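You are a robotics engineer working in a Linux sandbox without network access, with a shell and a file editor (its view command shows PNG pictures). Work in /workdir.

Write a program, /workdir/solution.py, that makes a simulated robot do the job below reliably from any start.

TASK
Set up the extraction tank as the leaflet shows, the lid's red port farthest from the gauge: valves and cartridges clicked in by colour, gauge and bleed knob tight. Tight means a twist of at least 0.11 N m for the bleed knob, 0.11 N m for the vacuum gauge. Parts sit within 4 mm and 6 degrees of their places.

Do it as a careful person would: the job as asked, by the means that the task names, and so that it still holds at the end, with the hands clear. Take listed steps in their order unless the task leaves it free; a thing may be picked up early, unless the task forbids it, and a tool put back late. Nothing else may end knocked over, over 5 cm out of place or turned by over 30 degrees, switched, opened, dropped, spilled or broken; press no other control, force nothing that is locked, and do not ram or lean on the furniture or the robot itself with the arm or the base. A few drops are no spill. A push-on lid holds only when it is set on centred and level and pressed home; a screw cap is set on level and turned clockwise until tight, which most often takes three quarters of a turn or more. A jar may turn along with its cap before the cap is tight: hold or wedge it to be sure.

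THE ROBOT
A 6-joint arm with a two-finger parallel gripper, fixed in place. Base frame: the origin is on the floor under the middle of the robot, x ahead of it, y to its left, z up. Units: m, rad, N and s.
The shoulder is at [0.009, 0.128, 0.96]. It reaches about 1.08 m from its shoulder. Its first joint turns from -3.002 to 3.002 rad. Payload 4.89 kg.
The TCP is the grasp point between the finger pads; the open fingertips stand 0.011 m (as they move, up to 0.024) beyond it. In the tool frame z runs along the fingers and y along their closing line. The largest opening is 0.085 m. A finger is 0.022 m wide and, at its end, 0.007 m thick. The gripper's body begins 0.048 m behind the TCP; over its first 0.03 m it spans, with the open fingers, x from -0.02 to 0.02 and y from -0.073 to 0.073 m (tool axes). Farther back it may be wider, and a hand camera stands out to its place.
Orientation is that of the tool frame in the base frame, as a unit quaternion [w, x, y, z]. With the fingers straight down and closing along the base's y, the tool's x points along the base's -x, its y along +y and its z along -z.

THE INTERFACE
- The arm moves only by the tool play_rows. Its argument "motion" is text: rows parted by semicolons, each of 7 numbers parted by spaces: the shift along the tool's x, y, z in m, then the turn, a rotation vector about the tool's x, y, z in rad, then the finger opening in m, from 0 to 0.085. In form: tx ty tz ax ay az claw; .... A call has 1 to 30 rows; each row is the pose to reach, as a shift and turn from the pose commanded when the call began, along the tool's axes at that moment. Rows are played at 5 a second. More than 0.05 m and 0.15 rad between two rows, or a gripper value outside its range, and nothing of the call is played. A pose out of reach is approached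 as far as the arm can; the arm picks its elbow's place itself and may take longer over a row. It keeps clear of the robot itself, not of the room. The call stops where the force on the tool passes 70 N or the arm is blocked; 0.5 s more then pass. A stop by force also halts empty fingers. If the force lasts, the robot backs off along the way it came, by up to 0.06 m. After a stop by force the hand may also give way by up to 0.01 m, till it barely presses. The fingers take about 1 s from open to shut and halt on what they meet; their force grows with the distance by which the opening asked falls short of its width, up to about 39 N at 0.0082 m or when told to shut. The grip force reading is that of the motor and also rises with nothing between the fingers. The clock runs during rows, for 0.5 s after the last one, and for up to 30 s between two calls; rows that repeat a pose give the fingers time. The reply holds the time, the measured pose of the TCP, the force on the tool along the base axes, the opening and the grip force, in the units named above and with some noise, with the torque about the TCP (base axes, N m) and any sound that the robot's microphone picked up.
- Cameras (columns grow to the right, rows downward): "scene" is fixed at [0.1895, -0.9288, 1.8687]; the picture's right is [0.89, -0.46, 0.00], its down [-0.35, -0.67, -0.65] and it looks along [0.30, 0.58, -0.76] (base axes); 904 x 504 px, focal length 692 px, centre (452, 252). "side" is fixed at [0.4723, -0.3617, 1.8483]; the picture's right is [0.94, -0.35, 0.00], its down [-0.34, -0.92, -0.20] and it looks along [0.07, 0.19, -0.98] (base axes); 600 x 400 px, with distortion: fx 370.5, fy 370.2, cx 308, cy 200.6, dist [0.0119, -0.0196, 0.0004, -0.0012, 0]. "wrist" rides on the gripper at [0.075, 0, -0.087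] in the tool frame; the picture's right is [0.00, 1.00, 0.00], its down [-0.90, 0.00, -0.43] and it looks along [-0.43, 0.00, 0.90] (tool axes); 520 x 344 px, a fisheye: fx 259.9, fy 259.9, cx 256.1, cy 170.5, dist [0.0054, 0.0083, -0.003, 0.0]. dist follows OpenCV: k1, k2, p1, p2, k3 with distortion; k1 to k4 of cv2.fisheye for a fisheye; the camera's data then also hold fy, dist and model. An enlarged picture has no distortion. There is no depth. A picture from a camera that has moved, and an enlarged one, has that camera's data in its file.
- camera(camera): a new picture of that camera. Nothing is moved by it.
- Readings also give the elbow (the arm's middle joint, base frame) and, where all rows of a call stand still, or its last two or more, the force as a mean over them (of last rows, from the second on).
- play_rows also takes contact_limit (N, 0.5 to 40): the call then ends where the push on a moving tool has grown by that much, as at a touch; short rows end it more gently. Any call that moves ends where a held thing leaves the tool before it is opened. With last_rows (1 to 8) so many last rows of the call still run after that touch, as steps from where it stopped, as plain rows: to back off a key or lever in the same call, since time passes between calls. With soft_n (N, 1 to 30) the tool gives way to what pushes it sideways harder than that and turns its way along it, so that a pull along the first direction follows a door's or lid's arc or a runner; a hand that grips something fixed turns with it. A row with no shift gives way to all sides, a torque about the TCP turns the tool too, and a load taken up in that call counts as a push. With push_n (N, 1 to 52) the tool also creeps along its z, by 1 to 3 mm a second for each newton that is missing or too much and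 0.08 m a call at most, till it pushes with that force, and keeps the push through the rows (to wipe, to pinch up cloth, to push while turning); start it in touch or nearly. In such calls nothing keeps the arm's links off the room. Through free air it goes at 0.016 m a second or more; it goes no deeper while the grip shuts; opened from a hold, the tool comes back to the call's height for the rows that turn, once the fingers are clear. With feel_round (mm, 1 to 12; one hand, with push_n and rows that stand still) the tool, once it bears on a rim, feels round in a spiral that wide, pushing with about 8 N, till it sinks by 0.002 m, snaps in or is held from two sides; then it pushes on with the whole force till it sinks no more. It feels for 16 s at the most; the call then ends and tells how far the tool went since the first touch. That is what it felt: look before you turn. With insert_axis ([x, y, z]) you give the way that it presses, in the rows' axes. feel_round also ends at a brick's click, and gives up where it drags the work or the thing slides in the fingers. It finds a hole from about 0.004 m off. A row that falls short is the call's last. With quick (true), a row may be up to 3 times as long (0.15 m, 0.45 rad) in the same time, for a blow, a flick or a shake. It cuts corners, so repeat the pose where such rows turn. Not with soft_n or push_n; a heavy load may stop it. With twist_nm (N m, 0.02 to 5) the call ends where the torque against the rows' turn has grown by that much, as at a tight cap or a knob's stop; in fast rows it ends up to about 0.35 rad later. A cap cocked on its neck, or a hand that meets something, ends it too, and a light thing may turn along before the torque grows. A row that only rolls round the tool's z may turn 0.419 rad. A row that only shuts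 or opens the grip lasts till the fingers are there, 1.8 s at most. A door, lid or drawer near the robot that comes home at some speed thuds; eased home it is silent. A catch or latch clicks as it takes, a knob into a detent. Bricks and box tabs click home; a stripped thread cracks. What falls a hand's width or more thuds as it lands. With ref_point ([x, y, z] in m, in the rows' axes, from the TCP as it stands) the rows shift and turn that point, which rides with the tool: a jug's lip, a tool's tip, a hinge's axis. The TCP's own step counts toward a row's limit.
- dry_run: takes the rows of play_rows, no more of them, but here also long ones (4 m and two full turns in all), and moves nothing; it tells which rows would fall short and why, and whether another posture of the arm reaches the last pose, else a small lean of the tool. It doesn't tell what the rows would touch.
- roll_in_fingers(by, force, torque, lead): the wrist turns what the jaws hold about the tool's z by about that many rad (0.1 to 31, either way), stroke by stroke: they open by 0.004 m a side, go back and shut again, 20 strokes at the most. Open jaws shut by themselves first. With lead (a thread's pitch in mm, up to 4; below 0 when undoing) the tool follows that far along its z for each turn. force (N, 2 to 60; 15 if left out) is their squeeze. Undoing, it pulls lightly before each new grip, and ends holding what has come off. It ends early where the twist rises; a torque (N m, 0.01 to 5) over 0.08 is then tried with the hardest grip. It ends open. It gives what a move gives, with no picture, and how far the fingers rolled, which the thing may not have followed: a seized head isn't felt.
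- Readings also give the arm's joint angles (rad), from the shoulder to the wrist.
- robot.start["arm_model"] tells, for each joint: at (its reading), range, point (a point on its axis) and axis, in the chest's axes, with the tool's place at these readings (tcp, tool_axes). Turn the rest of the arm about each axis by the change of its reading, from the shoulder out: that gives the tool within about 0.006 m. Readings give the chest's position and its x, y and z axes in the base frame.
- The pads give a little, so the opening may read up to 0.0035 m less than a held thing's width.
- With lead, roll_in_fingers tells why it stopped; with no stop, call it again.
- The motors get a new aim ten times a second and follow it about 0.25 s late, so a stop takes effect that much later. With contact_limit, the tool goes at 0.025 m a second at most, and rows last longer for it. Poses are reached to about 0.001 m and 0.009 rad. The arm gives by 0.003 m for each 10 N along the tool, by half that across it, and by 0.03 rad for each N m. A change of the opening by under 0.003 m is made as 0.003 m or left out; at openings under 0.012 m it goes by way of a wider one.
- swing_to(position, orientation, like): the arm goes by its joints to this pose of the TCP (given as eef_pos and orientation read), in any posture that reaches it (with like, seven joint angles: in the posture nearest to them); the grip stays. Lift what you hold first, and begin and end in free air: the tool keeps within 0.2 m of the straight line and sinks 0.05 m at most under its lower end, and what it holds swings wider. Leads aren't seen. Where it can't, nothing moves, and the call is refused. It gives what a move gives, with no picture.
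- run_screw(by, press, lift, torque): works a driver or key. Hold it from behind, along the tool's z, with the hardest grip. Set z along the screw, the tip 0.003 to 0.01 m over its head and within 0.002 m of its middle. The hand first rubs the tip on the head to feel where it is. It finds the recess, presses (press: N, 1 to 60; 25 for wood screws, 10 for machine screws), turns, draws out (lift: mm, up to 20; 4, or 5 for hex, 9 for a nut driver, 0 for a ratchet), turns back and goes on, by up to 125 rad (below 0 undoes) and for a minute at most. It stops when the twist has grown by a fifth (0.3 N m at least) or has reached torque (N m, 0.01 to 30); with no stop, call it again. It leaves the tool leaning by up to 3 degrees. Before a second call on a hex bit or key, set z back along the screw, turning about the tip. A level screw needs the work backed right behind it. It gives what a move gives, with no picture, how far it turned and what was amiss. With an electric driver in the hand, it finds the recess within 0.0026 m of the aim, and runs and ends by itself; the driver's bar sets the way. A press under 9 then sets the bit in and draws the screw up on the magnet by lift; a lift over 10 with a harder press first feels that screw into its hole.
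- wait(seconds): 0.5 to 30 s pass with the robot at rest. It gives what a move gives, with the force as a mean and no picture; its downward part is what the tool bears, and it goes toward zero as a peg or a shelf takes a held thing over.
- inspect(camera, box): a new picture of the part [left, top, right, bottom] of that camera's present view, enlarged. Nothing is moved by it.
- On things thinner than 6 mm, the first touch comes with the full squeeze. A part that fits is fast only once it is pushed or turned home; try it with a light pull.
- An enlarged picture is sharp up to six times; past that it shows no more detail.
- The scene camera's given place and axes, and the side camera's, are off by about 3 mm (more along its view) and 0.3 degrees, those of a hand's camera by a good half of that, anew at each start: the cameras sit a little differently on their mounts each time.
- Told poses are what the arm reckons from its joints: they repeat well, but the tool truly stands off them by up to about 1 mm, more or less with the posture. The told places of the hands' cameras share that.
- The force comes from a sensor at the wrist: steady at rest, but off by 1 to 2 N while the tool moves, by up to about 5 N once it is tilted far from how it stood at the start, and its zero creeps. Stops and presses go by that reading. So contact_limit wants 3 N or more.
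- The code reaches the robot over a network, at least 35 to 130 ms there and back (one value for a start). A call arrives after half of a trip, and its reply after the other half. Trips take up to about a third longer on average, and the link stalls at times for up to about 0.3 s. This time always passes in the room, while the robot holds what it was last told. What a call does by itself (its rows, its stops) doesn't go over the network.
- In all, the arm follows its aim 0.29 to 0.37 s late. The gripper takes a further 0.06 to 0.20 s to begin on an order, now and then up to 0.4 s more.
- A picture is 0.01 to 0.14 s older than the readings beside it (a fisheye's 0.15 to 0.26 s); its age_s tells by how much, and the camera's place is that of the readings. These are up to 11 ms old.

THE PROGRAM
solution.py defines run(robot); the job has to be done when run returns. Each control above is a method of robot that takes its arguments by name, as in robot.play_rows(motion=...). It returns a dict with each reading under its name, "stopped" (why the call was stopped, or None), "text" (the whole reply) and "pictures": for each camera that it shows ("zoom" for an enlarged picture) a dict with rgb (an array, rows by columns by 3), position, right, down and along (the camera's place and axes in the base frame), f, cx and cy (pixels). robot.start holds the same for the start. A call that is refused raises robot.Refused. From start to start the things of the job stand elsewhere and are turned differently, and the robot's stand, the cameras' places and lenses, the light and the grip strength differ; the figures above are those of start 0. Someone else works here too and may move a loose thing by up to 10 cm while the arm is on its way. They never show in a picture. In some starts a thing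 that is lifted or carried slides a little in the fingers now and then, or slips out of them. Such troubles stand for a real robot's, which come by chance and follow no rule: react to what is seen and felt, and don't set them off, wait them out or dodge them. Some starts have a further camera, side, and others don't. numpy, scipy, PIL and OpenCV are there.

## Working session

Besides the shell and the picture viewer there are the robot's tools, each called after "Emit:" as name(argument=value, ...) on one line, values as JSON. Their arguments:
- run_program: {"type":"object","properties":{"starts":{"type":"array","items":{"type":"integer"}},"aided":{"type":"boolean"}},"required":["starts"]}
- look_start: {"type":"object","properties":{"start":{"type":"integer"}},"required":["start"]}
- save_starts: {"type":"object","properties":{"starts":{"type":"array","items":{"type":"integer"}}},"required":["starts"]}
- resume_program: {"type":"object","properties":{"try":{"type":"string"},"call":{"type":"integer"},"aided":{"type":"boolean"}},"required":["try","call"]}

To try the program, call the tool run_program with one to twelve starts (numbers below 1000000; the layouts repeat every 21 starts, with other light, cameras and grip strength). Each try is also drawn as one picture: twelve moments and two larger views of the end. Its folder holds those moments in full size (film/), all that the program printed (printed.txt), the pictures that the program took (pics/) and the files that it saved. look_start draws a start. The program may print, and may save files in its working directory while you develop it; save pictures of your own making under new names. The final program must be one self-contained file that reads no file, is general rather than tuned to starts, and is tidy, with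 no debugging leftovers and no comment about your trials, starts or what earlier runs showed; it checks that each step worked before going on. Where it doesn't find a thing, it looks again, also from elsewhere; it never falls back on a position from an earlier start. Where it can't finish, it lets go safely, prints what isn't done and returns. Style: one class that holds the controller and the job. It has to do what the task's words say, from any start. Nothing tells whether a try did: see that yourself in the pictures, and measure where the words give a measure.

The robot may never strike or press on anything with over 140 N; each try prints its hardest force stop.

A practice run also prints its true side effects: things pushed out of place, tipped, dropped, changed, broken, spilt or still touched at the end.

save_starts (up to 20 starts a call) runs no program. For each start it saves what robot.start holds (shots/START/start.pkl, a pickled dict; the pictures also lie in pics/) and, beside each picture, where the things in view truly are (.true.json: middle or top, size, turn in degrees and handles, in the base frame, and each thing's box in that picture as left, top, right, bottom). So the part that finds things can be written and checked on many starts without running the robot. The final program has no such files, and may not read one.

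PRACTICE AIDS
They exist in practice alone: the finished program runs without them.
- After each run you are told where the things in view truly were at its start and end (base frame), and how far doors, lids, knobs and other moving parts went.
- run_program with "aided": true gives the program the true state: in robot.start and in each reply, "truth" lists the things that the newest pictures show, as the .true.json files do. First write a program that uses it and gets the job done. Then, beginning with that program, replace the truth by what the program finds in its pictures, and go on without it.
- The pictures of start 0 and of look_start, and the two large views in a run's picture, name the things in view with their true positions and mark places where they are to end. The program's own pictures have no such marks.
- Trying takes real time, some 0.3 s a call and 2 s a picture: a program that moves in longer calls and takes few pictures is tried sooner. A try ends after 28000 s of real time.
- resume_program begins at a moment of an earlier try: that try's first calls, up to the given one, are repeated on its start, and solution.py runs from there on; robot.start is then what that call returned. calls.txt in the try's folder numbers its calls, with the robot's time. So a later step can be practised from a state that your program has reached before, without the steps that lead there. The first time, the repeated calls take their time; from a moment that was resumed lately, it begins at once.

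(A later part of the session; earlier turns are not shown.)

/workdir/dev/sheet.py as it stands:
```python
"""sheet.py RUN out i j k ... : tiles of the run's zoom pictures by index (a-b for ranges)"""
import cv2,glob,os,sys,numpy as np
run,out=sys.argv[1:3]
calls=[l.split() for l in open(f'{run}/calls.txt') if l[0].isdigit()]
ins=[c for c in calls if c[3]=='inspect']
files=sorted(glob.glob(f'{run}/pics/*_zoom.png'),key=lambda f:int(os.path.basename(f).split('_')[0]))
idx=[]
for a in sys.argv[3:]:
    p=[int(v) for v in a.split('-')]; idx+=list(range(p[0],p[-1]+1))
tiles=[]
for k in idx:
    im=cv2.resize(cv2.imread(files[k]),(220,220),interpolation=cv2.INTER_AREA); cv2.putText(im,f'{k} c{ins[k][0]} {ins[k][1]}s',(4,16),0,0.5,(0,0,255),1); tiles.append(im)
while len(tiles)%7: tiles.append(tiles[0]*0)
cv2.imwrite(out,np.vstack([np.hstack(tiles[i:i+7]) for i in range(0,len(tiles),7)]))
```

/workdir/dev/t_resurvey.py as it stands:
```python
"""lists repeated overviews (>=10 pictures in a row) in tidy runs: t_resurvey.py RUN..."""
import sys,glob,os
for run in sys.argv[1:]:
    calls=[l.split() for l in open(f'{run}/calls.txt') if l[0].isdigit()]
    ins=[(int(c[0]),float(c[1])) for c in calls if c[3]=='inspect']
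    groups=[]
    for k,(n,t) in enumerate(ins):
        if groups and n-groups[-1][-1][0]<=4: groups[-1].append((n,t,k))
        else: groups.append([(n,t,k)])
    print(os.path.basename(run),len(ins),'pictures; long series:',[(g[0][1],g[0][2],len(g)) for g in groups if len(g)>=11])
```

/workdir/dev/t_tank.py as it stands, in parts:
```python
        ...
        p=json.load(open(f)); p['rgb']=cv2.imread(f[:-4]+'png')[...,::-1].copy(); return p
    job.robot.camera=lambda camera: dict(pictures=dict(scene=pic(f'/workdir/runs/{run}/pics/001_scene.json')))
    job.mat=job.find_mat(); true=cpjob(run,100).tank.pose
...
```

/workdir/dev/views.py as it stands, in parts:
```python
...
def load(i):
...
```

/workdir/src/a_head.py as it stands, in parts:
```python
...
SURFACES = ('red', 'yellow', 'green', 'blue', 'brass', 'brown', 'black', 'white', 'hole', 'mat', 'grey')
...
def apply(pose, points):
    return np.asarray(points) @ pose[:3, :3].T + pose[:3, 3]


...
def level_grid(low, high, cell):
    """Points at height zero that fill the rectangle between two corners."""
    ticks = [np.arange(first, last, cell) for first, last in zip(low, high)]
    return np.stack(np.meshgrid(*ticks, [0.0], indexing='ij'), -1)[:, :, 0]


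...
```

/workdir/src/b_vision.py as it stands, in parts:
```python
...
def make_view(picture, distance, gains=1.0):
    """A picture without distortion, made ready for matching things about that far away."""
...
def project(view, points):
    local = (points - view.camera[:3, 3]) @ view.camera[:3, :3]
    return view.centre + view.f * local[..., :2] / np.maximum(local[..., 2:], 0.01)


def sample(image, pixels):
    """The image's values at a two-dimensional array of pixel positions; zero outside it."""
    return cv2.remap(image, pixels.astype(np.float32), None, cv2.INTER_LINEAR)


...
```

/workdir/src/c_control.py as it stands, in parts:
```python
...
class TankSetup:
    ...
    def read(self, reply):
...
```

View /workdir/dev/va.png

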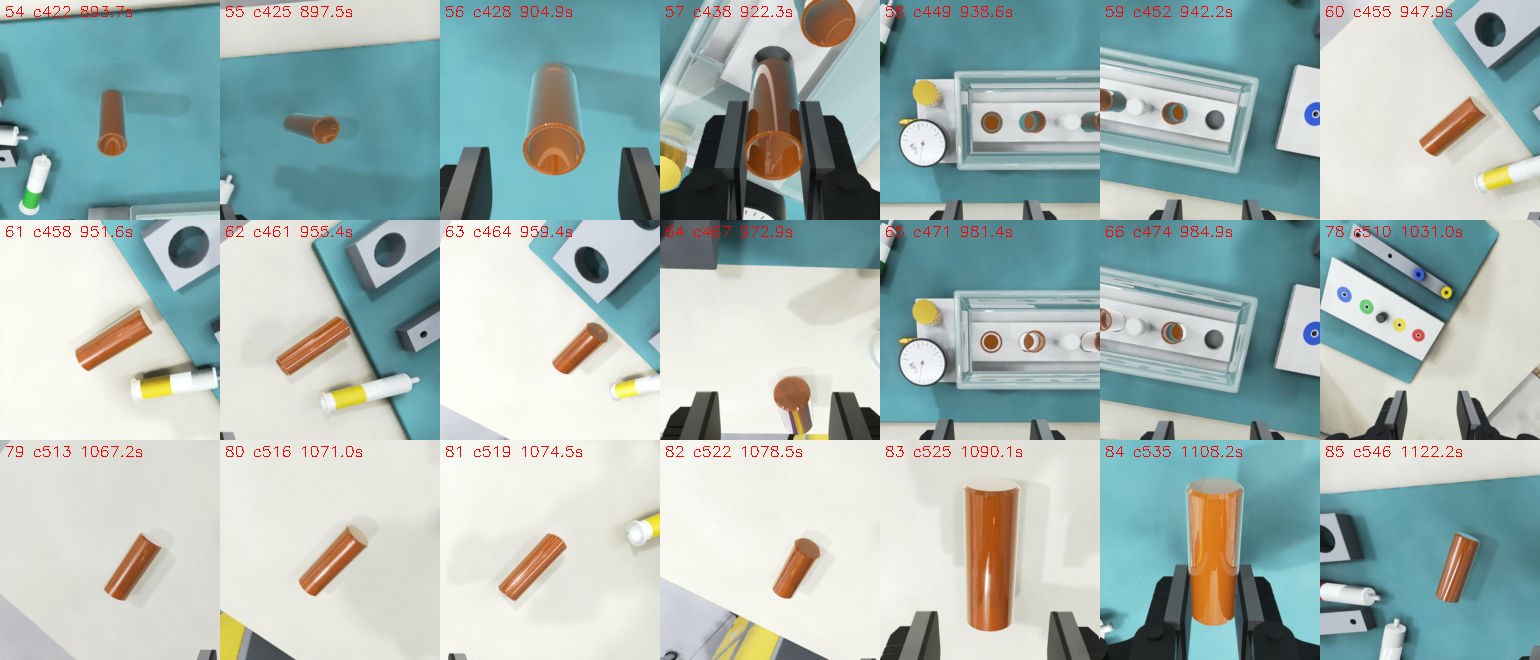

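View /workdir/dev/vb.png

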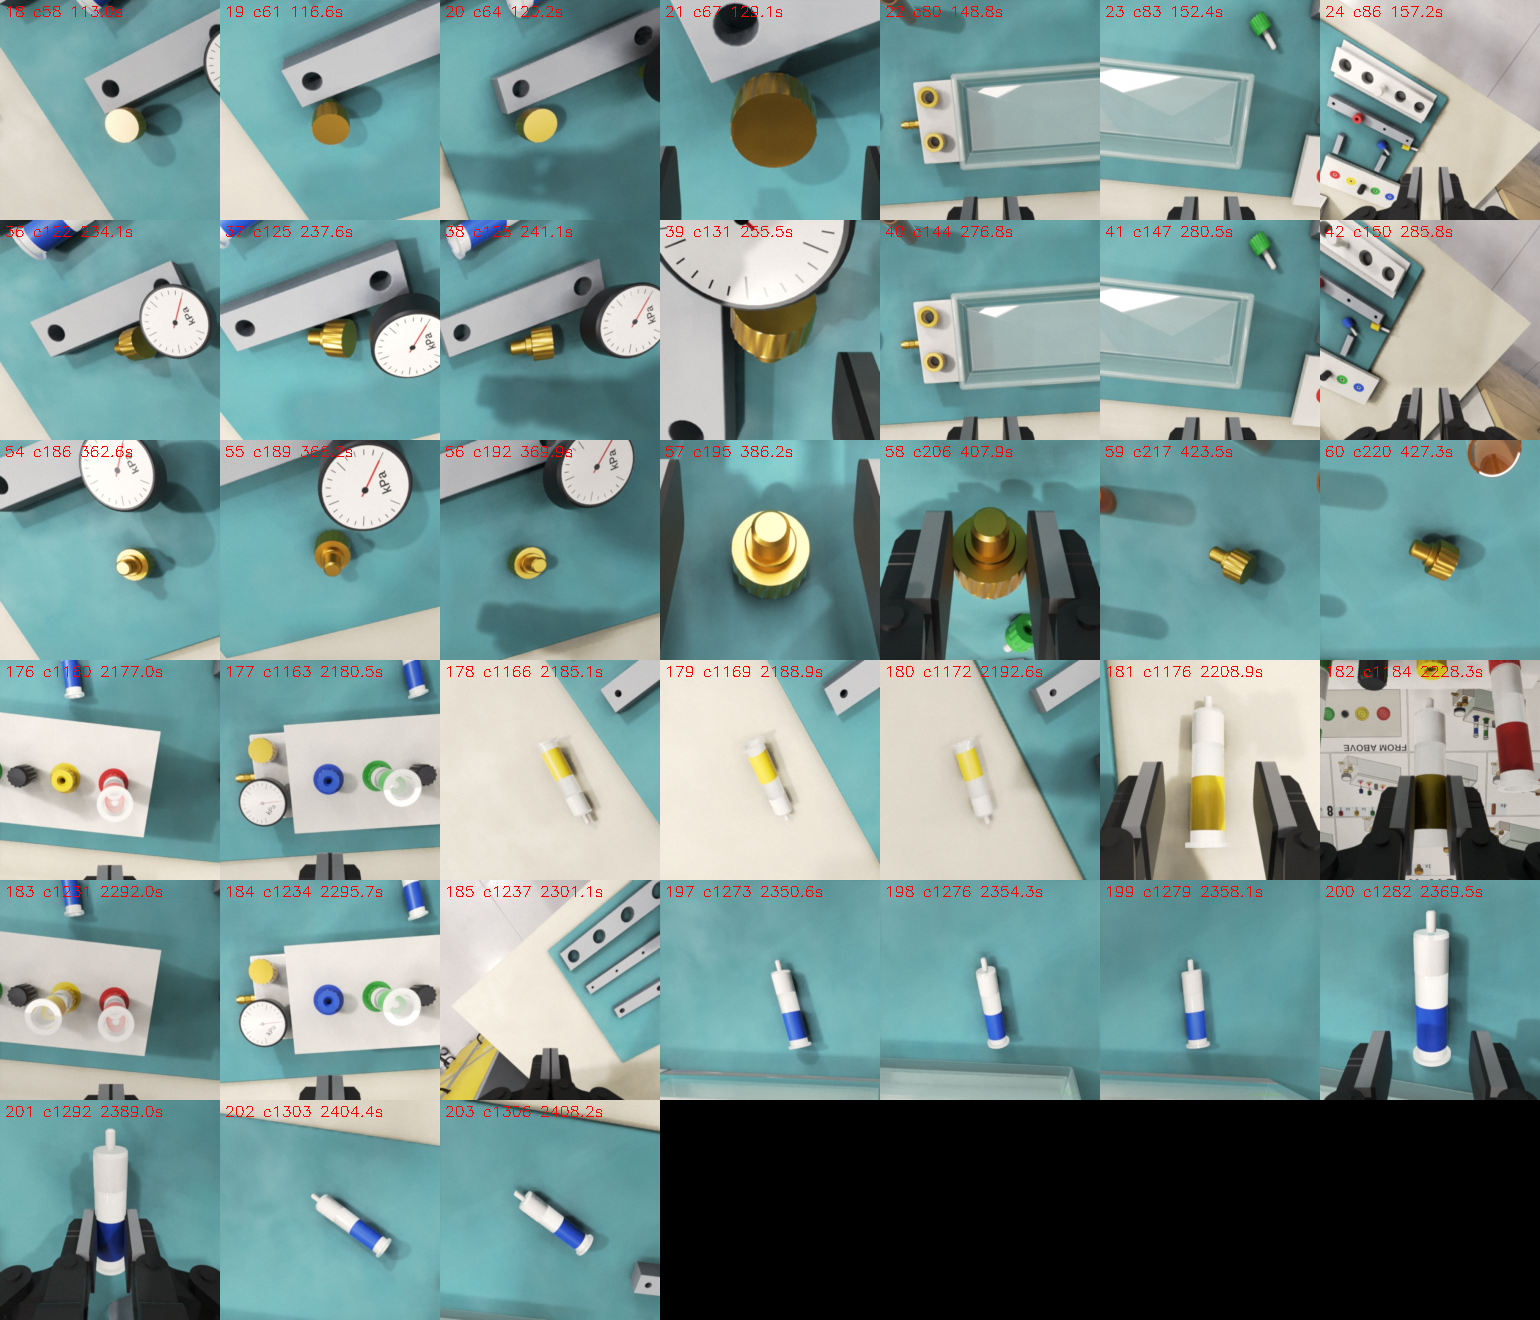

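```bash
cd /workdir; cmp solution.py dev/final_v1.py
```

```text
(no output)
```

Emit:
run_program(starts=[94,95,96,97,98,99,100,101,102,103])

```text
start 94: the program ran to its end; ended at 8 s after 6 calls; force stops 0; side effects: none; picture: runs/034_start94/film.png
truly, at the start (base frame, m): vial holder middle [0.588, 0.4, 0.781], turned -100.0 degrees; collecting vial middle [0.714, 0.005, 0.776], turned -94.0 degrees; collecting vial middle [0.691, 0.107, 0.776], turned -99.0 degrees; collecting vial middle [0.584, 0.145, 0.776], turned 48.0 degrees; collecting vial middle [0.591, 0.049, 0.776], turned 36.0 degrees; tank lid middle [0.767, 0.45, 0.776], turned -90.0 degrees; red flow valve middle [0.677, 0.424, 0.768], turned -90.0 degrees; red cartridge middle [0.703, -0.065, 0.776], turned 104.0 degrees; yellow flow valve middle [0.691, 0.552, 0.756], turned 68.0 degrees; yellow cartridge middle [0.713, -0.136, 0.763], turned -145.0 degrees; green flow valve middle [0.709, 0.316, 0.756], turned 131.0 degrees; green cartridge middle [0.628, -0.039, 0.757], turned 174.0 degrees; blue flow valve middle [0.703, 0.488, 0.756], turned 5.0 degrees; blue cartridge middle [0.538, -0.088, 0.749], turned 179.0 degrees; bleed knob middle [0.73, -0.181, 0.761], turned -57.0 degrees; vacuum gauge middle [0.747, -0.06, 0.772], turned -90.0 degrees
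truly, at the end (base frame, m): vial holder middle [0.588, 0.4, 0.781], turned -100.0 degrees; collecting vial middle [0.714, 0.005, 0.776], turned -94.0 degrees; collecting vial middle [0.691, 0.107, 0.776], turned -99.0 degrees; collecting vial middle [0.584, 0.145, 0.776], turned 48.0 degrees; collecting vial middle [0.591, 0.049, 0.776], turned 36.0 degrees; tank lid middle [0.767, 0.45, 0.776], turned -90.0 degrees; red flow valve middle [0.677, 0.424, 0.768], turned -90.0 degrees; red cartridge middle [0.703, -0.065, 0.776], turned 104.0 degrees; yellow flow valve middle [0.691, 0.552, 0.756], turned 68.0 degrees; yellow cartridge middle [0.713, -0.136, 0.763], turned -145.0 degrees; green flow valve middle [0.709, 0.316, 0.756], turned 131.0 degrees; green cartridge middle [0.628, -0.039, 0.757], turned 174.0 degrees; blue flow valve middle [0.703, 0.488, 0.756], turned 5.0 degrees; blue cartridge middle [0.538, -0.088, 0.749], turned 179.0 degrees; bleed knob middle [0.73, -0.181, 0.761], turned -57.0 degrees; vacuum gauge middle [0.747, -0.06, 0.772], turned -90.0 degrees
Stopped: the tank was not found.
Not done: bleed knob, vacuum gauge, vial holder, vial 1, vial 2, vial 3, vial 4, lid, red valve, yellow valve, green valve, blue valve, red cartridge, yellow cartridge, green cartridge, blue cartridge.

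start 95: the program ran to its end; ended at 1953 s after 1138 calls; force stops 0; side effects: none; picture: runs/034_start95/film.png
truly, at the start (base frame, m): vial holder middle [0.653, 0.377, 0.781], turned -97.0 degrees; collecting vial middle [0.706, -0.093, 0.776], turned 100.0 degrees; collecting vial middle [0.704, -0.05, 0.776], turned 17.0 degrees; collecting vial middle [0.64, 0.02, 0.776], turned -153.0 degrees; collecting vial middle [0.617, -0.334, 0.776], turned 50.0 degrees; tank lid middle [0.817, 0.3, 0.776], turned -90.0 degrees; red flow valve middle [0.693, 0.21, 0.756], turned 93.0 degrees; red cartridge middle [0.741, -0.215, 0.757], turned 20.0 degrees; yellow flow valve middle [0.727, 0.378, 0.768], turned -90.0 degrees; yellow cartridge middle [0.781, -0.333, 0.756], turned 18.0 degrees; green flow valve middle [0.725, 0.145, 0.756], turned 63.0 degrees; green cartridge middle [0.697, -0.142, 0.757], turned -24.0 degrees; blue flow valve middle [0.727, 0.326, 0.768], turned -90.0 degrees; blue cartridge middle [0.717, -0.264, 0.788], turned -90.0 degrees; bleed knob middle [0.797, -0.29, 0.764], turned -90.0 degrees; vacuum gauge middle [0.826, -0.223, 0.769], turned -117.0 degrees
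truly, at the end (base frame, m): vial holder middle [0.844, 0.049, 0.789], turned -90.0 degrees; collecting vial middle [0.844, 0.121, 0.787], turned 70.0 degrees; collecting vial middle [0.843, 0.018, 0.787], turned -13.0 degrees; collecting vial middle [0.843, 0.082, 0.787], turned 178.0 degrees; collecting vial middle [0.843, -0.023, 0.787], turned 25.0 degrees; tank lid middle [0.843, 0.052, 0.842], turned -90.0 degrees; red flow valve middle [0.843, 0.124, 0.836], turned 149.0 degrees; red cartridge middle [0.843, 0.123, 0.882], turned 169.0 degrees; yellow flow valve middle [0.843, 0.084, 0.836], turned -149.0 degrees; yellow cartridge middle [0.843, 0.084, 0.882], turned -155.0 degrees; green flow valve middle [0.843, 0.02, 0.836], turned -43.0 degrees; green cartridge middle [0.843, 0.02, 0.882], turned 59.0 degrees; blue flow valve middle [0.843, -0.02, 0.836], turned -120.0 degrees; blue cartridge middle [0.843, -0.02, 0.882], turned -60.0 degrees; bleed knob middle [0.817, -0.08, 0.801], turned -106.0 degrees; vacuum gauge middle [0.861, -0.08, 0.809], turned -159.0 degrees
The tank is set up.

start 96: the program ran to its end; ended at 1890 s after 1083 calls; force stops 0; side effects: none; picture: runs/034_start96/film.png
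truly, at the start (base frame, m): vial holder middle [0.554, -0.346, 0.781], turned 47.0 degrees; collecting vial middle [0.599, -0.443, 0.776], turned 96.0 degrees; collecting vial middle [0.462, -0.577, 0.776], turned 73.0 degrees; collecting vial middle [0.283, -0.694, 0.776], turned 5.0 degrees; collecting vial middle [0.4, -0.622, 0.776], turned -78.0 degrees; tank lid middle [0.754, -0.401, 0.776], turned -135.0 degrees; red flow valve middle [0.648, -0.352, 0.757], turned -44.0 degrees; red cartridge middle [0.347, -0.715, 0.757], turned -50.0 degrees; yellow flow valve middle [0.772, -0.264, 0.751], turned 80.0 degrees; yellow cartridge middle [0.204, -0.807, 0.752], turned -124.0 degrees; green flow valve middle [0.636, -0.392, 0.768], turned -135.0 degrees; green cartridge middle [0.397, -0.692, 0.757], turned -4.0 degrees; blue flow valve middle [0.759, -0.296, 0.757], turned 125.0 degrees; blue cartridge middle [0.308, -0.76, 0.757], turned -55.0 degrees; bleed knob middle [0.287, -0.85, 0.761], turned -58.0 degrees; vacuum gauge middle [0.38, -0.747, 0.772], turned -135.0 degrees
truly, at the end (base frame, m): vial holder middle [0.6, -0.594, 0.789], turned 44.0 degrees; collecting vial middle [0.623, -0.572, 0.787], turned 51.0 degrees; collecting vial middle [0.576, -0.616, 0.787], turned 43.0 degrees; collecting vial middle [0.651, -0.544, 0.787], turned -25.0 degrees; collecting vial middle [0.548, -0.645, 0.787], turned -123.0 degrees; tank lid middle [0.599, -0.594, 0.842], turned -135.0 degrees; red flow valve middle [0.65, -0.543, 0.836], turned -167.0 degrees; red cartridge middle [0.649, -0.543, 0.882], turned 78.0 degrees; yellow flow valve middle [0.621, -0.571, 0.836], turned -157.0 degrees; yellow cartridge middle [0.621, -0.571, 0.882],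 turned 133.0 degrees; green flow valve middle [0.576, -0.617, 0.836], turned -179.0 degrees; green cartridge middle [0.576, -0.617, 0.882], turned -123.0 degrees; blue flow valve middle [0.548, -0.645, 0.836], turned 128.0 degrees; blue cartridge middle [0.549, -0.645, 0.882], turned 139.0 degrees; bleed knob middle [0.489, -0.666, 0.801], turned -55.0 degrees; vacuum gauge middle [0.52, -0.698, 0.809], turned -158.0 degrees
The tank is set up.

start 97: the program ran to its end; ended at 1932 s after 1134 calls; force stops 0; side effects: none; picture: runs/034_start97/film.png
truly, at the start (base frame, m): vial holder middle [0.639, 0.11, 0.781], turned -84.0 degrees; collecting vial middle [0.652, -0.174, 0.776], turned 26.0 degrees; collecting vial middle [0.728, -0.178, 0.776], turned 128.0 degrees; collecting vial middle [0.622, -0.251, 0.776], turned 81.0 degrees; collecting vial middle [0.698, -0.268, 0.776], turned -178.0 degrees; tank lid middle [0.817, 0.15, 0.776], turned -90.0 degrees; red flow valve middle [0.727, 0.124, 0.768], turned -90.0 degrees; red cartridge middle [0.717, -0.362, 0.788], turned -90.0 degrees; yellow flow valve middle [0.727, 0.228, 0.768], turned -90.0 degrees; yellow cartridge middle [0.754, -0.482, 0.757], turned -175.0 degrees; green flow valve middle [0.706, 0.012, 0.756], turned 29.0 degrees; green cartridge middle [0.683, -0.319, 0.757], turned 92.0 degrees; blue flow valve middle [0.727, 0.176, 0.768], turned -90.0 degrees; blue cartridge middle [0.741, -0.402, 0.757], turned 87.0 degrees; bleed knob middle [0.821, -0.528, 0.753], turned -5.0 degrees; vacuum gauge middle [0.786, -0.338, 0.769], turned 127.0 degrees
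truly, at the end (base frame, m): vial holder middle [0.844, -0.102, 0.789], turned -90.0 degrees; collecting vial middle [0.845, -0.03, 0.787], turned -4.0 degrees; collecting vial middle [0.843, -0.133, 0.787], turned 101.0 degrees; collecting vial middle [0.844, -0.174, 0.787], turned 35.0 degrees; collecting vial middle [0.844, -0.069, 0.787], turned 176.0 degrees; tank lid middle [0.844, -0.099, 0.842], turned -90.0 degrees; red flow valve middle [0.844, -0.027, 0.836], turned -105.0 degrees; red cartridge middle [0.844, -0.027, 0.882], turned -46.0 degrees; yellow flow valve middle [0.844, -0.067, 0.836], turned -150.0 degrees; yellow cartridge middle [0.844, -0.067, 0.882], turned -170.0 degrees; green flow valve middle [0.844, -0.131, 0.836], turned -67.0 degrees; green cartridge middle [0.844, -0.131, 0.882], turned -169.0 degrees; blue flow valve middle [0.843, -0.171, 0.836], turned -105.0 degrees; blue cartridge middle [0.843, -0.171, 0.882], turned -169.0 degrees; bleed knob middle [0.816, -0.23, 0.801], turned -9.0 degrees; vacuum gauge middle [0.86, -0.23, 0.809], turned 98.0 degrees
The tank is set up.

start 98: the program ran to its end; ended at 2567 s after 1504 calls; force stops 0; side effects: none; picture: runs/034_start98/film.png
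truly, at the start (base frame, m): vial holder middle [0.769, -0.143, 0.781], turned -131.0 degrees; collecting vial middle [0.61, -0.475, 0.776], turned 6.0 degrees; collecting vial middle [0.641, -0.26, 0.776], turned 63.0 degrees; collecting vial middle [0.419, -0.555, 0.776], turned 75.0 degrees; collecting vial middle [0.617, -0.334, 0.776], turned 53.0 degrees; tank lid middle [1.06, -0.198, 0.771], turned -143.0 degrees; red flow valve middle [0.862, -0.12, 0.756], turned 179.0 degrees; red cartridge middle [0.557, -0.493, 0.757], turned 141.0 degrees; yellow flow valve middle [0.979, -0.093, 0.756], turned -12.0 degrees; yellow cartridge middle [0.428, -0.611, 0.75], turned 153.0 degrees; green flow valve middle [0.826, -0.252, 0.756], turned -79.0 degrees; green cartridge middle [0.567, -0.386, 0.757], turned 139.0 degrees; blue flow valve middle [0.921, -0.107, 0.768], turned -135.0 degrees; blue cartridge middle [0.499, -0.473, 0.757], turned 111.0 degrees; bleed knob middle [0.535, -0.592, 0.764], turned -135.0 degrees; vacuum gauge middle [0.592, -0.535, 0.772], turned -135.0 degrees
truly, at the end (base frame, m): vial holder middle [0.806, -0.383, 0.789], turned -136.0 degrees; collecting vial middle [0.858, -0.333, 0.787], turned 61.0 degrees; collecting vial middle [0.754, -0.433, 0.787], turned 122.0 degrees; collecting vial middle [0.784, -0.406, 0.787], turned 150.0 degrees; collecting vial middle [0.829, -0.361, 0.787], turned 98.0 degrees; tank lid middle [0.806, -0.384, 0.842], turned -136.0 degrees; red flow valve middle [0.858, -0.334, 0.836], turned 143.0 degrees; red cartridge middle [0.858, -0.334, 0.882], turned 137.0 degrees; yellow flow valve middle [0.829, -0.361, 0.836], turned 39.0 degrees; yellow cartridge middle [0.829, -0.361, 0.882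], turned 160.0 degrees; green flow valve middle [0.783, -0.406, 0.836], turned -140.0 degrees; green cartridge middle [0.783, -0.406, 0.882], turned 144.0 degrees; blue flow valve middle [0.755, -0.434, 0.836], turned -165.0 degrees; blue cartridge middle [0.755, -0.434, 0.882], turned 39.0 degrees; bleed knob middle [0.696, -0.455, 0.801], turned -165.0 degrees; vacuum gauge middle [0.727, -0.487, 0.809], turned 176.0 degrees
The tank is set up.

start 99: the program ran to its end; ended at 2153 s after 1243 calls; force stops 1, the hardest at 70 N; side effects: none; picture: runs/034_start99/film.png
truly, at the start (base frame, m): vial holder middle [0.652, 0.295, 0.781], turned -90.0 degrees; collecting vial middle [0.766, -0.252, 0.776], turned -95.0 degrees; collecting vial middle [0.708, -0.039, 0.776], turned -72.0 degrees; collecting vial middle [0.75, -0.038, 0.776], turned 179.0 degrees; collecting vial middle [0.63, -0.389, 0.75], turned 3.0 degrees; tank lid middle [0.817, 0.3, 0.776], turned -90.0 degrees; red flow valve middle [0.727, 0.274, 0.768], turned -90.0 degrees; red cartridge middle [0.71, -0.127, 0.757], turned 149.0 degrees; yellow flow valve middle [0.759, 0.382, 0.756], turned 133.0 degrees; yellow cartridge middle [0.76, -0.29, 0.757], turned 48.0 degrees; green flow valve middle [0.704, 0.155, 0.756], turned 109.0 degrees; green cartridge middle [0.764, -0.085, 0.757], turned 100.0 degrees; blue flow valve middle [0.727, 0.326, 0.768], turned -90.0 degrees; blue cartridge middle [0.683, -0.231, 0.757], turned 77.0 degrees; bleed knob middle [0.805, -0.333, 0.761], turned 119.0 degrees; vacuum gauge middle [0.802, -0.179, 0.769], turned -97.0 degrees
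truly, at the end (base frame, m): vial holder middle [0.844, 0.049, 0.789], turned -91.0 degrees; collecting vial middle [0.844, 0.017, 0.787], turned -110.0 degrees; collecting vial middle [0.845, 0.121, 0.787], turned -121.0 degrees; collecting vial middle [0.845, 0.08, 0.787], turned 149.0 degrees; collecting vial middle [0.843, -0.023, 0.787], turned 15.0 degrees; tank lid middle [0.843, 0.048, 0.842], turned -91.0 degrees; red flow valve middle [0.844, 0.12, 0.836], turned -106.0 degrees; red cartridge middle [0.844, 0.12, 0.882], turned 167.0 degrees; yellow flow valve middle [0.843, 0.08, 0.836], turned 96.0 degrees; yellow cartridge middle [0.844, 0.081, 0.882], turned 137.0 degrees; green flow valve middle [0.843, 0.016, 0.836], turned -144.0 degrees; green cartridge middle [0.843, 0.016, 0.882], turned 153.0 degrees; blue flow valve middle [0.842, -0.024, 0.836], turned -122.0 degrees; blue cartridge middle [0.842, -0.024, 0.882], turned 169.0 degrees; bleed knob middle [0.816, -0.08, 0.801], turned 102.0 degrees; vacuum gauge middle [0.86, -0.08, 0.809], turned -134.0 degrees
The tank is set up.

start 100: the program ran to its end; ended at 2009 s after 1183 calls; force stops 0; side effects: none; picture: runs/034_start100/film.png
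truly, at the start (base frame, m): vial holder middle [0.652, 0.295, 0.781], turned -90.0 degrees; collecting vial middle [0.614, -0.161, 0.776], turned -99.0 degrees; collecting vial middle [0.754, -0.091, 0.776], turned -65.0 degrees; collecting vial middle [0.688, -0.09, 0.776], turned 12.0 degrees; collecting vial middle [0.635, -0.04, 0.776], turned 50.0 degrees; tank lid middle [0.817, 0.3, 0.776], turned -90.0 degrees; red flow valve middle [0.705, 0.28, 0.756], turned -33.0 degrees; red cartridge middle [0.751, -0.227, 0.757], turned 161.0 degrees; yellow flow valve middle [0.727, 0.378, 0.768], turned -90.0 degrees; yellow cartridge middle [0.728, -0.395, 0.749], turned -102.0 degrees; green flow valve middle [0.766, 0.15, 0.756], turned -55.0 degrees; green cartridge middle [0.769, -0.151, 0.757], turned 95.0 degrees; blue flow valve middle [0.751, 0.344, 0.757], turned 7.0 degrees; blue cartridge middle [0.717, -0.264, 0.788], turned -90.0 degrees; bleed knob middle [0.819, -0.376, 0.753], turned -113.0 degrees; vacuum gauge middle [0.797, -0.21, 0.772], turned -90.0 degrees
truly, at the end (base frame, m): vial holder middle [0.847, 0.051, 0.789], turned -90.0 degrees; collecting vial middle [0.847, -0.02, 0.787], turned -146.0 degrees; collecting vial middle [0.847, 0.123, 0.787], turned -124.0 degrees; collecting vial middle [0.846, 0.083, 0.787], turned -19.0 degrees; collecting vial middle [0.846, 0.02, 0.787], turned 20.0 degrees; tank lid middle [0.848, 0.051, 0.842], turned -90.0 degrees; red flow valve middle [0.849, 0.123, 0.836], turned 139.0 degrees; red cartridge middle [0.849, 0.123, 0.882], turned -169.0 degrees; yellow flow valve middle [0.848, 0.083, 0.836], turned 180.0 degrees; yellow cartridge middle [0.849, 0.083, 0.882], turned -173.0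 degrees; green flow valve middle [0.848, 0.019, 0.836], turned -130.0 degrees; green cartridge middle [0.848, 0.019, 0.882], turned 168.0 degrees; blue flow valve middle [0.848, -0.021, 0.836], turned -36.0 degrees; blue cartridge middle [0.848, -0.021, 0.882], turned -59.0 degrees; bleed knob middle [0.82, -0.079, 0.801], turned -128.0 degrees; vacuum gauge middle [0.864, -0.079, 0.809], turned -118.0 degrees
The tank is set up.

start 101: the program ran to its end; ended at 3265 s after 2192 calls; force stops 0; side effects: xt cartridge blue on the floor; picture: runs/034_start101/film.png
truly, at the start (base frame, m): vial holder middle [0.682, -0.067, 0.781], turned 160.0 degrees; collecting vial middle [0.646, -0.154, 0.776], turned 77.0 degrees; collecting vial middle [0.789, -0.297, 0.776], turned -120.0 degrees; collecting vial middle [0.723, -0.237, 0.776], turned -62.0 degrees; collecting vial middle [0.892, -0.42, 0.776], turned 106.0 degrees; tank lid middle [0.817, 0.15, 0.776], turned -90.0 degrees; red flow valve middle [0.718, 0.038, 0.756], turned -40.0 degrees; red cartridge middle [0.751, -0.35, 0.757], turned -24.0 degrees; yellow flow valve middle [0.723, 0.254, 0.756], turned 111.0 degrees; yellow cartridge middle [0.719, -0.51, 0.754], turned -155.0 degrees; green flow valve middle [0.651, 0.021, 0.757], turned -14.0 degrees; green cartridge middle [0.694, -0.318, 0.757], turned -2.0 degrees; blue flow valve middle [0.75, 0.153, 0.756], turned 10.0 degrees; blue cartridge middle [0.684, -0.41, 0.757], turned -18.0 degrees; bleed knob middle [0.816, -0.491, 0.761], turned 64.0 degrees; vacuum gauge middle [0.843, -0.375, 0.769], turned -88.0 degrees
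truly, at the end (base frame, m): vial holder middle [0.844, -0.104, 0.789], turned 89.0 degrees; collecting vial middle [0.844, -0.073, 0.787], turned 61.0 degrees; collecting vial middle [0.844, -0.136, 0.787], turned -136.0 degrees; collecting vial middle [0.843, -0.177, 0.787], turned -111.0 degrees; collecting vial middle [0.845, -0.033, 0.787], turned -167.0 degrees; tank lid middle [0.844, -0.104, 0.842], turned -90.0 degrees; red flow valve middle [0.844, -0.032, 0.836], turned -58.0 degrees; red cartridge middle [0.844, -0.032, 0.882], turned 133.0 degrees; yellow flow valve middle [0.844, -0.072, 0.836], turned 74.0 degrees; yellow cartridge middle [0.844, -0.071, 0.882], turned -160.0 degrees; green flow valve middle [0.844, -0.136, 0.836], turned -113.0 degrees; green cartridge middle [0.844, -0.136, 0.882], turned 154.0 degrees; blue flow valve middle [0.844, -0.176, 0.836], turned 131.0 degrees; blue cartridge middle [-0.268, -0.668, 0.009], turned -170.0 degrees; bleed knob middle [0.817, -0.232, 0.801], turned 59.0 degrees; vacuum gauge middle [0.861, -0.233, 0.809], turned -130.0 degrees
Stopped: the blue cartridge could not be put in its place.
Not done: blue cartridge.

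start 102: the program ran to its end; ended at 2367 s after 1405 calls; force stops 0; side effects: none; picture: runs/034_start102/film.png
truly, at the start (base frame, m): vial holder middle [0.517, 0.231, 0.781], turned 89.0 degrees; collecting vial middle [0.58, -0.003, 0.776], turned 76.0 degrees; collecting vial middle [0.548, 0.072, 0.776], turned 159.0 degrees; collecting vial middle [0.676, -0.008, 0.776], turned -172.0 degrees; collecting vial middle [0.546, -0.297, 0.776], turned -124.0 degrees; tank lid middle [0.717, 0.35, 0.776], turned -90.0 degrees; red flow valve middle [0.584, 0.31, 0.756], turned 149.0 degrees; red cartridge middle [0.593, -0.158, 0.757], turned 89.0 degrees; yellow flow valve middle [0.621, 0.453, 0.756], turned 115.0 degrees; yellow cartridge middle [0.617, -0.266, 0.788], turned -90.0 degrees; green flow valve middle [0.621, 0.227, 0.756], turned -28.0 degrees; green cartridge middle [0.485, -0.073, 0.749], turned -172.0 degrees; blue flow valve middle [0.627, 0.376, 0.768], turned -90.0 degrees; blue cartridge middle [0.517, -0.186, 0.757], turned 91.0 degrees; bleed knob middle [0.674, -0.259, 0.761], turned 146.0 degrees; vacuum gauge middle [0.695, -0.128, 0.769], turned 99.0 degrees
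truly, at the end (base frame, m): vial holder middle [0.743, 0.1, 0.789], turned 90.0 degrees; collecting vial middle [0.743, 0.028, 0.787], turned 16.0 degrees; collecting vial middle [0.743, 0.067, 0.787], turned 114.0 degrees; collecting vial middle [0.743, 0.132, 0.787], turned 144.0 degrees; collecting vial middle [0.743, 0.172, 0.787], turned -2.0 degrees; tank lid middle [0.744, 0.098, 0.842], turned -91.0 degrees; red flow valve middle [0.745, 0.17, 0.836], turned 156.0 degrees; red cartridge middle [0.745, 0.17, 0.882], turned 169.0 degrees; yellow flow valve middle [0.744, 0.13, 0.836], turned 36.0 degrees; yellow cartridge middle [0.744, 0.13, 0.882], turned -46.0 degrees; green flow valve middle [0.743, 0.066, 0.836], turned -38.0 degrees; green cartridge middle [0.743, 0.066, 0.882], turned -56.0 degrees; blue flow valve middle [0.743, 0.026, 0.836], turned 179.0 degrees; blue cartridge middle [0.743, 0.026, 0.882], turned 168.0 degrees; bleed knob middle [0.717, -0.031, 0.801], turned 117.0 degrees; vacuum gauge middle [0.761, -0.031, 0.809], turned 58.0 degrees
The tank is set up.

start 103: the program ran to its end; ended at 2038 s after 1138 calls; force stops 0; side effects: none; picture: runs/034_start103/film.png
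truly, at the start (base frame, m): vial holder middle [0.605, 0.142, 0.781], turned -88.0 degrees; collecting vial middle [0.752, -0.014, 0.776], turned 17.0 degrees; collecting vial middle [0.597, -0.062, 0.776], turned -90.0 degrees; collecting vial middle [0.628, -0.016, 0.776], turned -111.0 degrees; collecting vial middle [0.597, -0.166, 0.776], turned -90.0 degrees; tank lid middle [0.767, 0.45, 0.776], turned -90.0 degrees; red flow valve middle [0.703, 0.393, 0.756], turned -53.0 degrees; red cartridge middle [0.667, -0.062, 0.788], turned -90.0 degrees; yellow flow valve middle [0.676, 0.551, 0.756], turned 117.0 degrees; yellow cartridge middle [0.715, -0.209, 0.752], turned -112.0 degrees; green flow valve middle [0.702, 0.32, 0.756], turned 109.0 degrees; green cartridge middle [0.702, 0.072, 0.757], turned 43.0 degrees; blue flow valve middle [0.677, 0.476, 0.768], turned -90.0 degrees; blue cartridge middle [0.629, -0.084, 0.757], turned 100.0 degrees; bleed knob middle [0.77, -0.192, 0.761], turned 25.0 degrees; vacuum gauge middle [0.747, -0.06, 0.772], turned -90.0 degrees
truly, at the end (base frame, m): vial holder middle [0.794, 0.2, 0.789], turned -90.0 degrees; collecting vial middle [0.794, 0.167, 0.787], turned 78.0 degrees; collecting vial middle [0.793, 0.232, 0.787], turned -30.0 degrees; collecting vial middle [0.794, 0.127, 0.787], turned -171.0 degrees; collecting vial middle [0.793, 0.272, 0.787], turned 14.0 degrees; tank lid middle [0.794, 0.201, 0.842], turned -90.0 degrees; red flow valve middle [0.794, 0.273, 0.836], turned -173.0 degrees; red cartridge middle [0.794, 0.273, 0.882], turned -75.0 degrees; yellow flow valve middle [0.794, 0.233, 0.836], turned 126.0 degrees; yellow cartridge middle [0.794, 0.232, 0.882], turned 175.0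 degrees; green flow valve middle [0.794, 0.169, 0.836], turned -97.0 degrees; green cartridge middle [0.794, 0.169, 0.882], turned 153.0 degrees; blue flow valve middle [0.794, 0.129, 0.836], turned -119.0 degrees; blue cartridge middle [0.794, 0.129, 0.882], turned -163.0 degrees; bleed knob middle [0.767, 0.07, 0.801], turned -20.0 degrees; vacuum gauge middle [0.811, 0.07, 0.809], turned -102.0 degrees
The tank is set up.
```

```bash
cd /workdir; cat runs/034_start94/calls.txt; ls runs/034_start94/pics; python3 dev/t_resurvey.py runs/034_start*; cat dev/t_mat.py; sed -n 1,95p src/b_vision.py
```

```text
1 0.1 s camera
2 2.7 s play_rows
3 2.8 s camera
4 6.4 s play_rows
5 6.5 s camera
6 8.4 s play_rows
000_scene.json
000_scene.png
000_side.json
000_side.png
000_wrist.json
000_wrist.png
001_scene.json
001_scene.png
003_scene.json
003_scene.png
005_scene.json
005_scene.png
034_start100 165 pictures; long series: [(4.5, 0, 22), (1440.3, 114, 18)]
034_start101 503 pictures; long series: [(5.1, 0, 22), (1969.9, 153, 350)]
034_start102 241 pictures; long series: [(4.0, 0, 22), (1064.9, 79, 21), (1952.3, 156, 80)]
034_start103 152 pictures; long series: [(5.0, 0, 22)]
034_start94 0 pictures; long series: []
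034_start95 147 pictures; long series: [(4.7, 0, 22)]
034_start96 142 pictures; long series: [(3.9, 0, 22)]
034_start97 152 pictures; long series: [(4.7, 0, 22)]
034_start98 244 pictures; long series: [(4.9, 0, 22), (933.6, 71, 18), (1044.5, 89, 18), (1452.4, 132, 12), (1672.6, 155, 18), (2356.7, 216, 18)]
034_start99 169 pictures; long series: [(4.5, 0, 22)]
exec(open('/workdir/dev/pv.py').read().replace("        cover, pose = max","XX"))
src=''.join(open(f).read() for f in sorted(glob.glob('/workdir/src/*.py'))).replace("        if cover < 0.25:","        self.cover=cover; self.clr=view.clear; self.second=max([c for c,p in results if np.linalg.norm(p[:3,3]-pose[:3,3])>0.45] or [0])\n        if cover < 0.25:")
exec(src)
TRUE={}
for r in sorted(glob.glob('/workdir/runs/02[6-9]_*')):
    c=sorted(glob.glob(r+'/cp*.state'))
    if c: TRUE[int(r.split('start')[1])%21]=pickle.load(open(c[0],'rb'))['mat']
for i in map(int,sys.argv[1:]):
    job=TankSetup(R(i)); p=job.robot.start['pictures']['scene']
    job.robot.camera=lambda camera: dict(pictures=dict(scene=p))
    m=job.find_mat(); T=TRUE.get(i%21)
    e=None if m is None or T is None else inverse(T)@m
    print(i,'cover %.2f 2nd %.2f'%(job.cover,job.second),'none' if e is None else f'{(e[:2,3]*1e3).round(0)} {np.degrees(heading(e)):.0f}', 'BAD' if e is None or np.linalg.norm(e[:2,3])>0.03 or abs(heading(e))>0.06 else '',end=' | ',flush=True)
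print(job.stretch)
# ---------------------------------------------------------------- pictures

def ramp(values, low, high):
    return np.clip((values - low) / (high - low), 0, 1)


def surface_maps(rgb, pixel):
    """For each of SURFACES, how much each pixel looks like it, from -100 to 100; pixel is a pixel's size."""
    hue, saturation, value = cv2.split(cv2.cvtColor(cv2.GaussianBlur(rgb, (0, 0), 0.6), cv2.COLOR_RGB2HSV))

    def tint(middle, spread, least):
        off = np.abs((hue - middle + 180) % 360 - 180)
        return ramp(off, spread + 3, spread - 3) * ramp(saturation, least - 0.1, least + 0.1) * ramp(value, 0.06, 0.14)

    reach = int(0.03 / pixel) | 1
    around = cv2.morphologyEx(value, cv2.MORPH_CLOSE, np.ones((reach, reach), np.uint8))
    pale = ramp(saturation, 0.26, 0.14)
    maps = dict(red=tint(357, 14, 0.45), yellow=tint(54, 13, 0.45), green=tint(125, 32, 0.4),
                blue=tint(225, 17, 0.5), brass=tint(58, 28, 0.38), brown=0.35 + 0.65 * tint(19, 13, 0.35),
                black=ramp(value, 0.42, 0.26) * ramp(saturation * value, 0.085, 0.05),
                white=pale * ramp(value, 0.35, 0.55), mat=tint(186, 20, 0.25),
                hole=ramp(value / (around + 0.01), 0.9, 0.75) * ramp(saturation, 0.45, 0.3),
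                grey=ramp(saturation, 0.33, 0.2))
    return np.array([np.int8(200 * maps[name] - 100) for name in SURFACES])


def make_view(picture, distance, gains=1.0):
    """A picture without distortion, made ready for matching things about that far away."""
    camera = frame(picture['position'], np.array([picture['right'], picture['down'], picture['along']]).T)
    view = Record(rgb=picture['rgb'], told=camera, camera=camera, f=picture['f'], pixel=distance / picture['f'],
                  centre=np.array([picture['cx'], picture['cy']]) - 0.5,
                  clear=np.ones(picture['rgb'].shape[:2], np.uint8))
    develop(view, gains)
    return view


def develop(view, gains):
    """Works out the colours of a view, with gains for red, green and blue."""
    rgb = np.float32(np.minimum(view.rgb * gains / 255, 1))
    view.lab = cv2.GaussianBlur(cv2.cvtColor(rgb, cv2.COLOR_RGB2Lab), (0, 0), 0.8)
    view.maps = surface_maps(rgb, view.pixel)
    view.vivid = view.maps[:SURFACES.index('white')].max(0) > 20


def balance(views):
    """The gains that undo the brightness and colour cast of the light, judged by the mat."""
    pixels = [view.rgb[(view.maps[SURFACES.index('mat')] > 0) & (view.clear > 0)] for view in views]
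    return MAT_COLOUR / np.median(np.vstack(pixels + [MAT_COLOUR]), 0)


def project(view, points):
    local = (points - view.camera[:3, 3]) @ view.camera[:3, :3]
    return view.centre + view.f * local[..., :2] / np.maximum(local[..., 2:], 0.01)


def sample(image, pixels):
    """The image's values at a two-dimensional array of pixel positions; zero outside it."""
    return cv2.remap(image, pixels.astype(np.float32), None, cv2.INTER_LINEAR)


def fill_hull(image, pixels, value):
    cv2.fillConvexPoly(image, cv2.convexHull(np.clip(pixels * 16, -1e5, 1e5).astype(np.int32)), value, shift=4)


def blank(view, mask, model, pose):
    """Clears the pixels of a thing in a mask."""
    for part in model.prisms:
        if part.colour != 'glass':
            fill_hull(mask, project(view, apply(pose, part.corners)), 0)


def claim_pixels(view, model, pose):
    """Marks the pixels of a thing as explained, but for those of coloured things lying on its white parts."""
    for part in model.prisms:
        if part.colour != 'glass':
            covered = np.zeros_like(view.clear)
            fill_hull(covered, project(view, apply(pose, part.corners)), 1)
            view.unclaimed[(covered > 0) & ~(view.vivid & (model.flat and part.colour in ('white', None)))] = 0


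def share_in_view(view, model, pose):
    return sample(view.clear, project(view, apply(pose, model.corners))[None]).mean()


def colour_match(model, pose, views):
    """The area over which the views agree with the shape's colours less that where they don't,
    and that as a share of all that is seen of it. White counts less, as many things are white,
    and brown glass need not show when seen from its end."""
    agreed = seen = anchor_seen = anchor_whole = 0.0
    anchor_label = SURFACES.index(model.anchor.colour) + 1
    for view in views:
        pixels = project(view, apply(pose, model.corners))
        low = np.maximum(pixels.min(0), 0).astype(int)
        high = np.minimum(pixels.max(0) + 2, view.clear.shape[::-1]).astype(int)
        if (high <= low).any():
```

View /workdir/runs/034_start94/pics/001_scene.png

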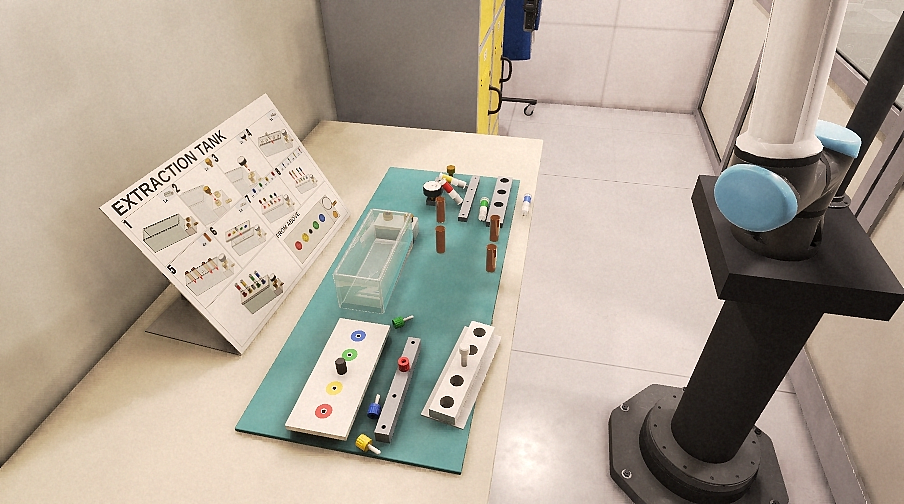

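```bash
cd /workdir; cat > dev/t_mat94.py <<'EOF'
exec(open('/workdir/dev/pv.py').read())
run='034_start94'
p=json.load(open(f'runs/{run}/pics/001_scene.json')); p['rgb']=cv2.imread(f'runs/{run}/pics/001_scene.png')[...,::-1].copy()
hsv=cv2.cvtColor(np.float32(p['rgb']/255),cv2.COLOR_RGB2HSV)
for (x,y) in ((430,290),(270,400),(440,455),(470,270),(400,190)):
    print(p['rgb'][y-3:y+4,x-3:x+4].mean((0,1)).round(),np.median(hsv[y-3:y+4,x-3:x+4],(0,1)).round(2))
v=make_view(p,1.2)
cv2.imwrite('dev/va.png',np.uint8(v.maps[SURFACES.index('mat')].astype(int)+100))
print(p['position'],p['along'])
# hue and saturation of the mat in all saved scene pictures
TRUE={}
for r in sorted(glob.glob('/workdir/runs/02[6-9]_*')):
    c=sorted(glob.glob(r+'/cp*.state'))
    if c: TRUE[int(r.split('start')[1])%21]=pickle.load(open(c[0],'rb'))['mat']
rows=[]
for d in sorted(glob.glob('shots/*/start.pkl'),key=lambda d:int(d.split('/')[1])):
    i=int(d.split('/')[1])
    if i%21 not in TRUE: continue
    s=pickle.load(open(d,'rb'))['pictures']['scene']; v=make_view(s,1.2)
    pts=apply(TRUE[i%21],level_grid((-0.22,-0.39),(0.09,0.35),0.01))
    hs=sample(cv2.cvtColor(np.float32(s['rgb']/255),cv2.COLOR_RGB2HSV),project(v,pts)).reshape(-1,3)
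    m=(np.abs(hs[:,0]-180)<45)&(hs[:,1]>0.12)
    rows.append((i,*np.median(hs[m],0),m.mean()))
rows=np.array(rows); print(len(rows)); print(np.percentile(rows[:,1:],[0,5,25,50,75,95,100],axis=0).round(2))
EOF
python3 dev/t_mat94.py
```

```text
[104. 147. 138.] [168.57   0.29   0.58]
[132. 177. 167.] [167.44   0.25   0.69]
[117. 163. 156.] [170.67   0.29   0.64]
[104. 143. 135.] [166.5    0.27   0.56]
[131. 179. 172.] [171.06   0.27   0.69]
[0.498, 0.912, 1.4164] [0.1602, -0.7621, -0.6273]
60
[[171.19   0.27   0.5    0.56]
 [173.58   0.3    0.51   0.58]
 [179.42   0.34   0.58   0.63]
 [183.18   0.36   0.63   0.66]
 [187.26   0.39   0.69   0.71]
 [191.4    0.44   0.82   0.78]
 [195.8    0.46   0.91   0.89]]
```

Emit:
save_starts(starts=[94])

```text
shots/94: start.pkl, pics/000_scene.true.json, pics/000_wrist.true.json, pics/000_side.true.json
```

```bash
cd /workdir; python3 dev/sheet.py runs/034_start101 dev/va.png 128-162; awk '$2>1800 && $2<1975' runs/034_start101/calls.txt | tr '\n' ';' | sed 's/play_rows/P/g; s/ s / /g'
```

```text
1018 1804.1 P;1019 1805.8 P;1020 1806.9 wait;1021 1807.0 inspect;1022 1808.1 P;1023 1808.9 P;1024 1809.8 P;1025 1810.7 P;1026 1812.3 P;1027 1813.6 P;1028 1814.7 wait;1029 1815.8 P;1030 1816.8 wait;1031 1817.9 P;1032 1819.0 wait;1033 1820.1 wait;1034 1821.2 P;1035 1822.3 wait;1036 1823.3 P;1037 1824.4 wait;1038 1825.5 wait;1039 1826.7 P;1040 1827.8 wait;1041 1828.9 wait;1042 1830.0 P;1043 1831.0 wait;1044 1832.1 P;1045 1833.2 wait;1046 1834.3 P;1047 1835.4 wait;1048 1836.5 P;1049 1837.9 P;1050 1839.4 P;1051 1845.2 P;1052 1846.7 P;1053 1847.6 P;1054 1848.5 P;1055 1849.3 P;1056 1851.6 P;1057 1852.9 P;1058 1854.6 P;1059 1858.6 P;1060 1859.7 wait;1061 1859.8 inspect;1062 1862.0 P;1063 1863.1 wait;1064 1863.2 inspect;1065 1866.3 P;1066 1867.4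 wait;1067 1867.5 inspect;1068 1869.7 P;1069 1870.8 wait;1070 1870.8 inspect;1071 1873.2 P;1072 1874.3 wait;1073 1874.4 inspect;1074 1886.2 P;1075 1887.3 P;1076 1888.4 wait;1077 1888.5 inspect;1078 1889.5 P;1079 1890.4 P;1080 1891.3 P;1081 1892.2 P;1082 1894.9 P;1083 1896.6 P;1084 1899.1 P;1085 1905.8 P;1086 1907.8 P;1087 1908.9 wait;1088 1909.0 inspect;1089 1910.1 P;1090 1911.0 P;1091 1911.9 P;1092 1912.8 P;1093 1914.3 P;1094 1915.5 P;1095 1916.6 wait;1096 1917.7 P;1097 1918.8 wait;1098 1919.9 P;1099 1921.0 wait;1100 1922.0 wait;1101 1923.1 P;1102 1924.2 wait;1103 1925.3 P;1104 1926.4 wait;1105 1927.5 wait;1106 1928.6 P;1107 1929.7 wait;1108 1930.8 wait;1109 1931.8 P;1110 1932.9 wait;1111 1934.0 P;1112 1935.1 wait;1113 1936.2 P;1114 1937.3 wait;1115 1938.3 P;1116 1939.4 wait;1117 1940.5 P;1118 1941.6 wait;1119 1942.7 P;1120 1943.8 wait;1121 1944.8 P;1122 1946.0 wait;1123 1947.0 P;1124 1948.5 P;1125 1950.0 P;1126 1954.1 P;1127 1955.6 P;1128 1956.5 P;1129 1957.3 P;1130 1958.2 P;1131 1959.3 P;1132 1961.8 P;1133 1963.1 P;1134 1964.8 P;1135 1968.7 P;1136 1969.8 wait;1137 1969.9 inspect;1138 1972.0 P;1139 1973.1 wait;1140 1973.2 inspect;
```

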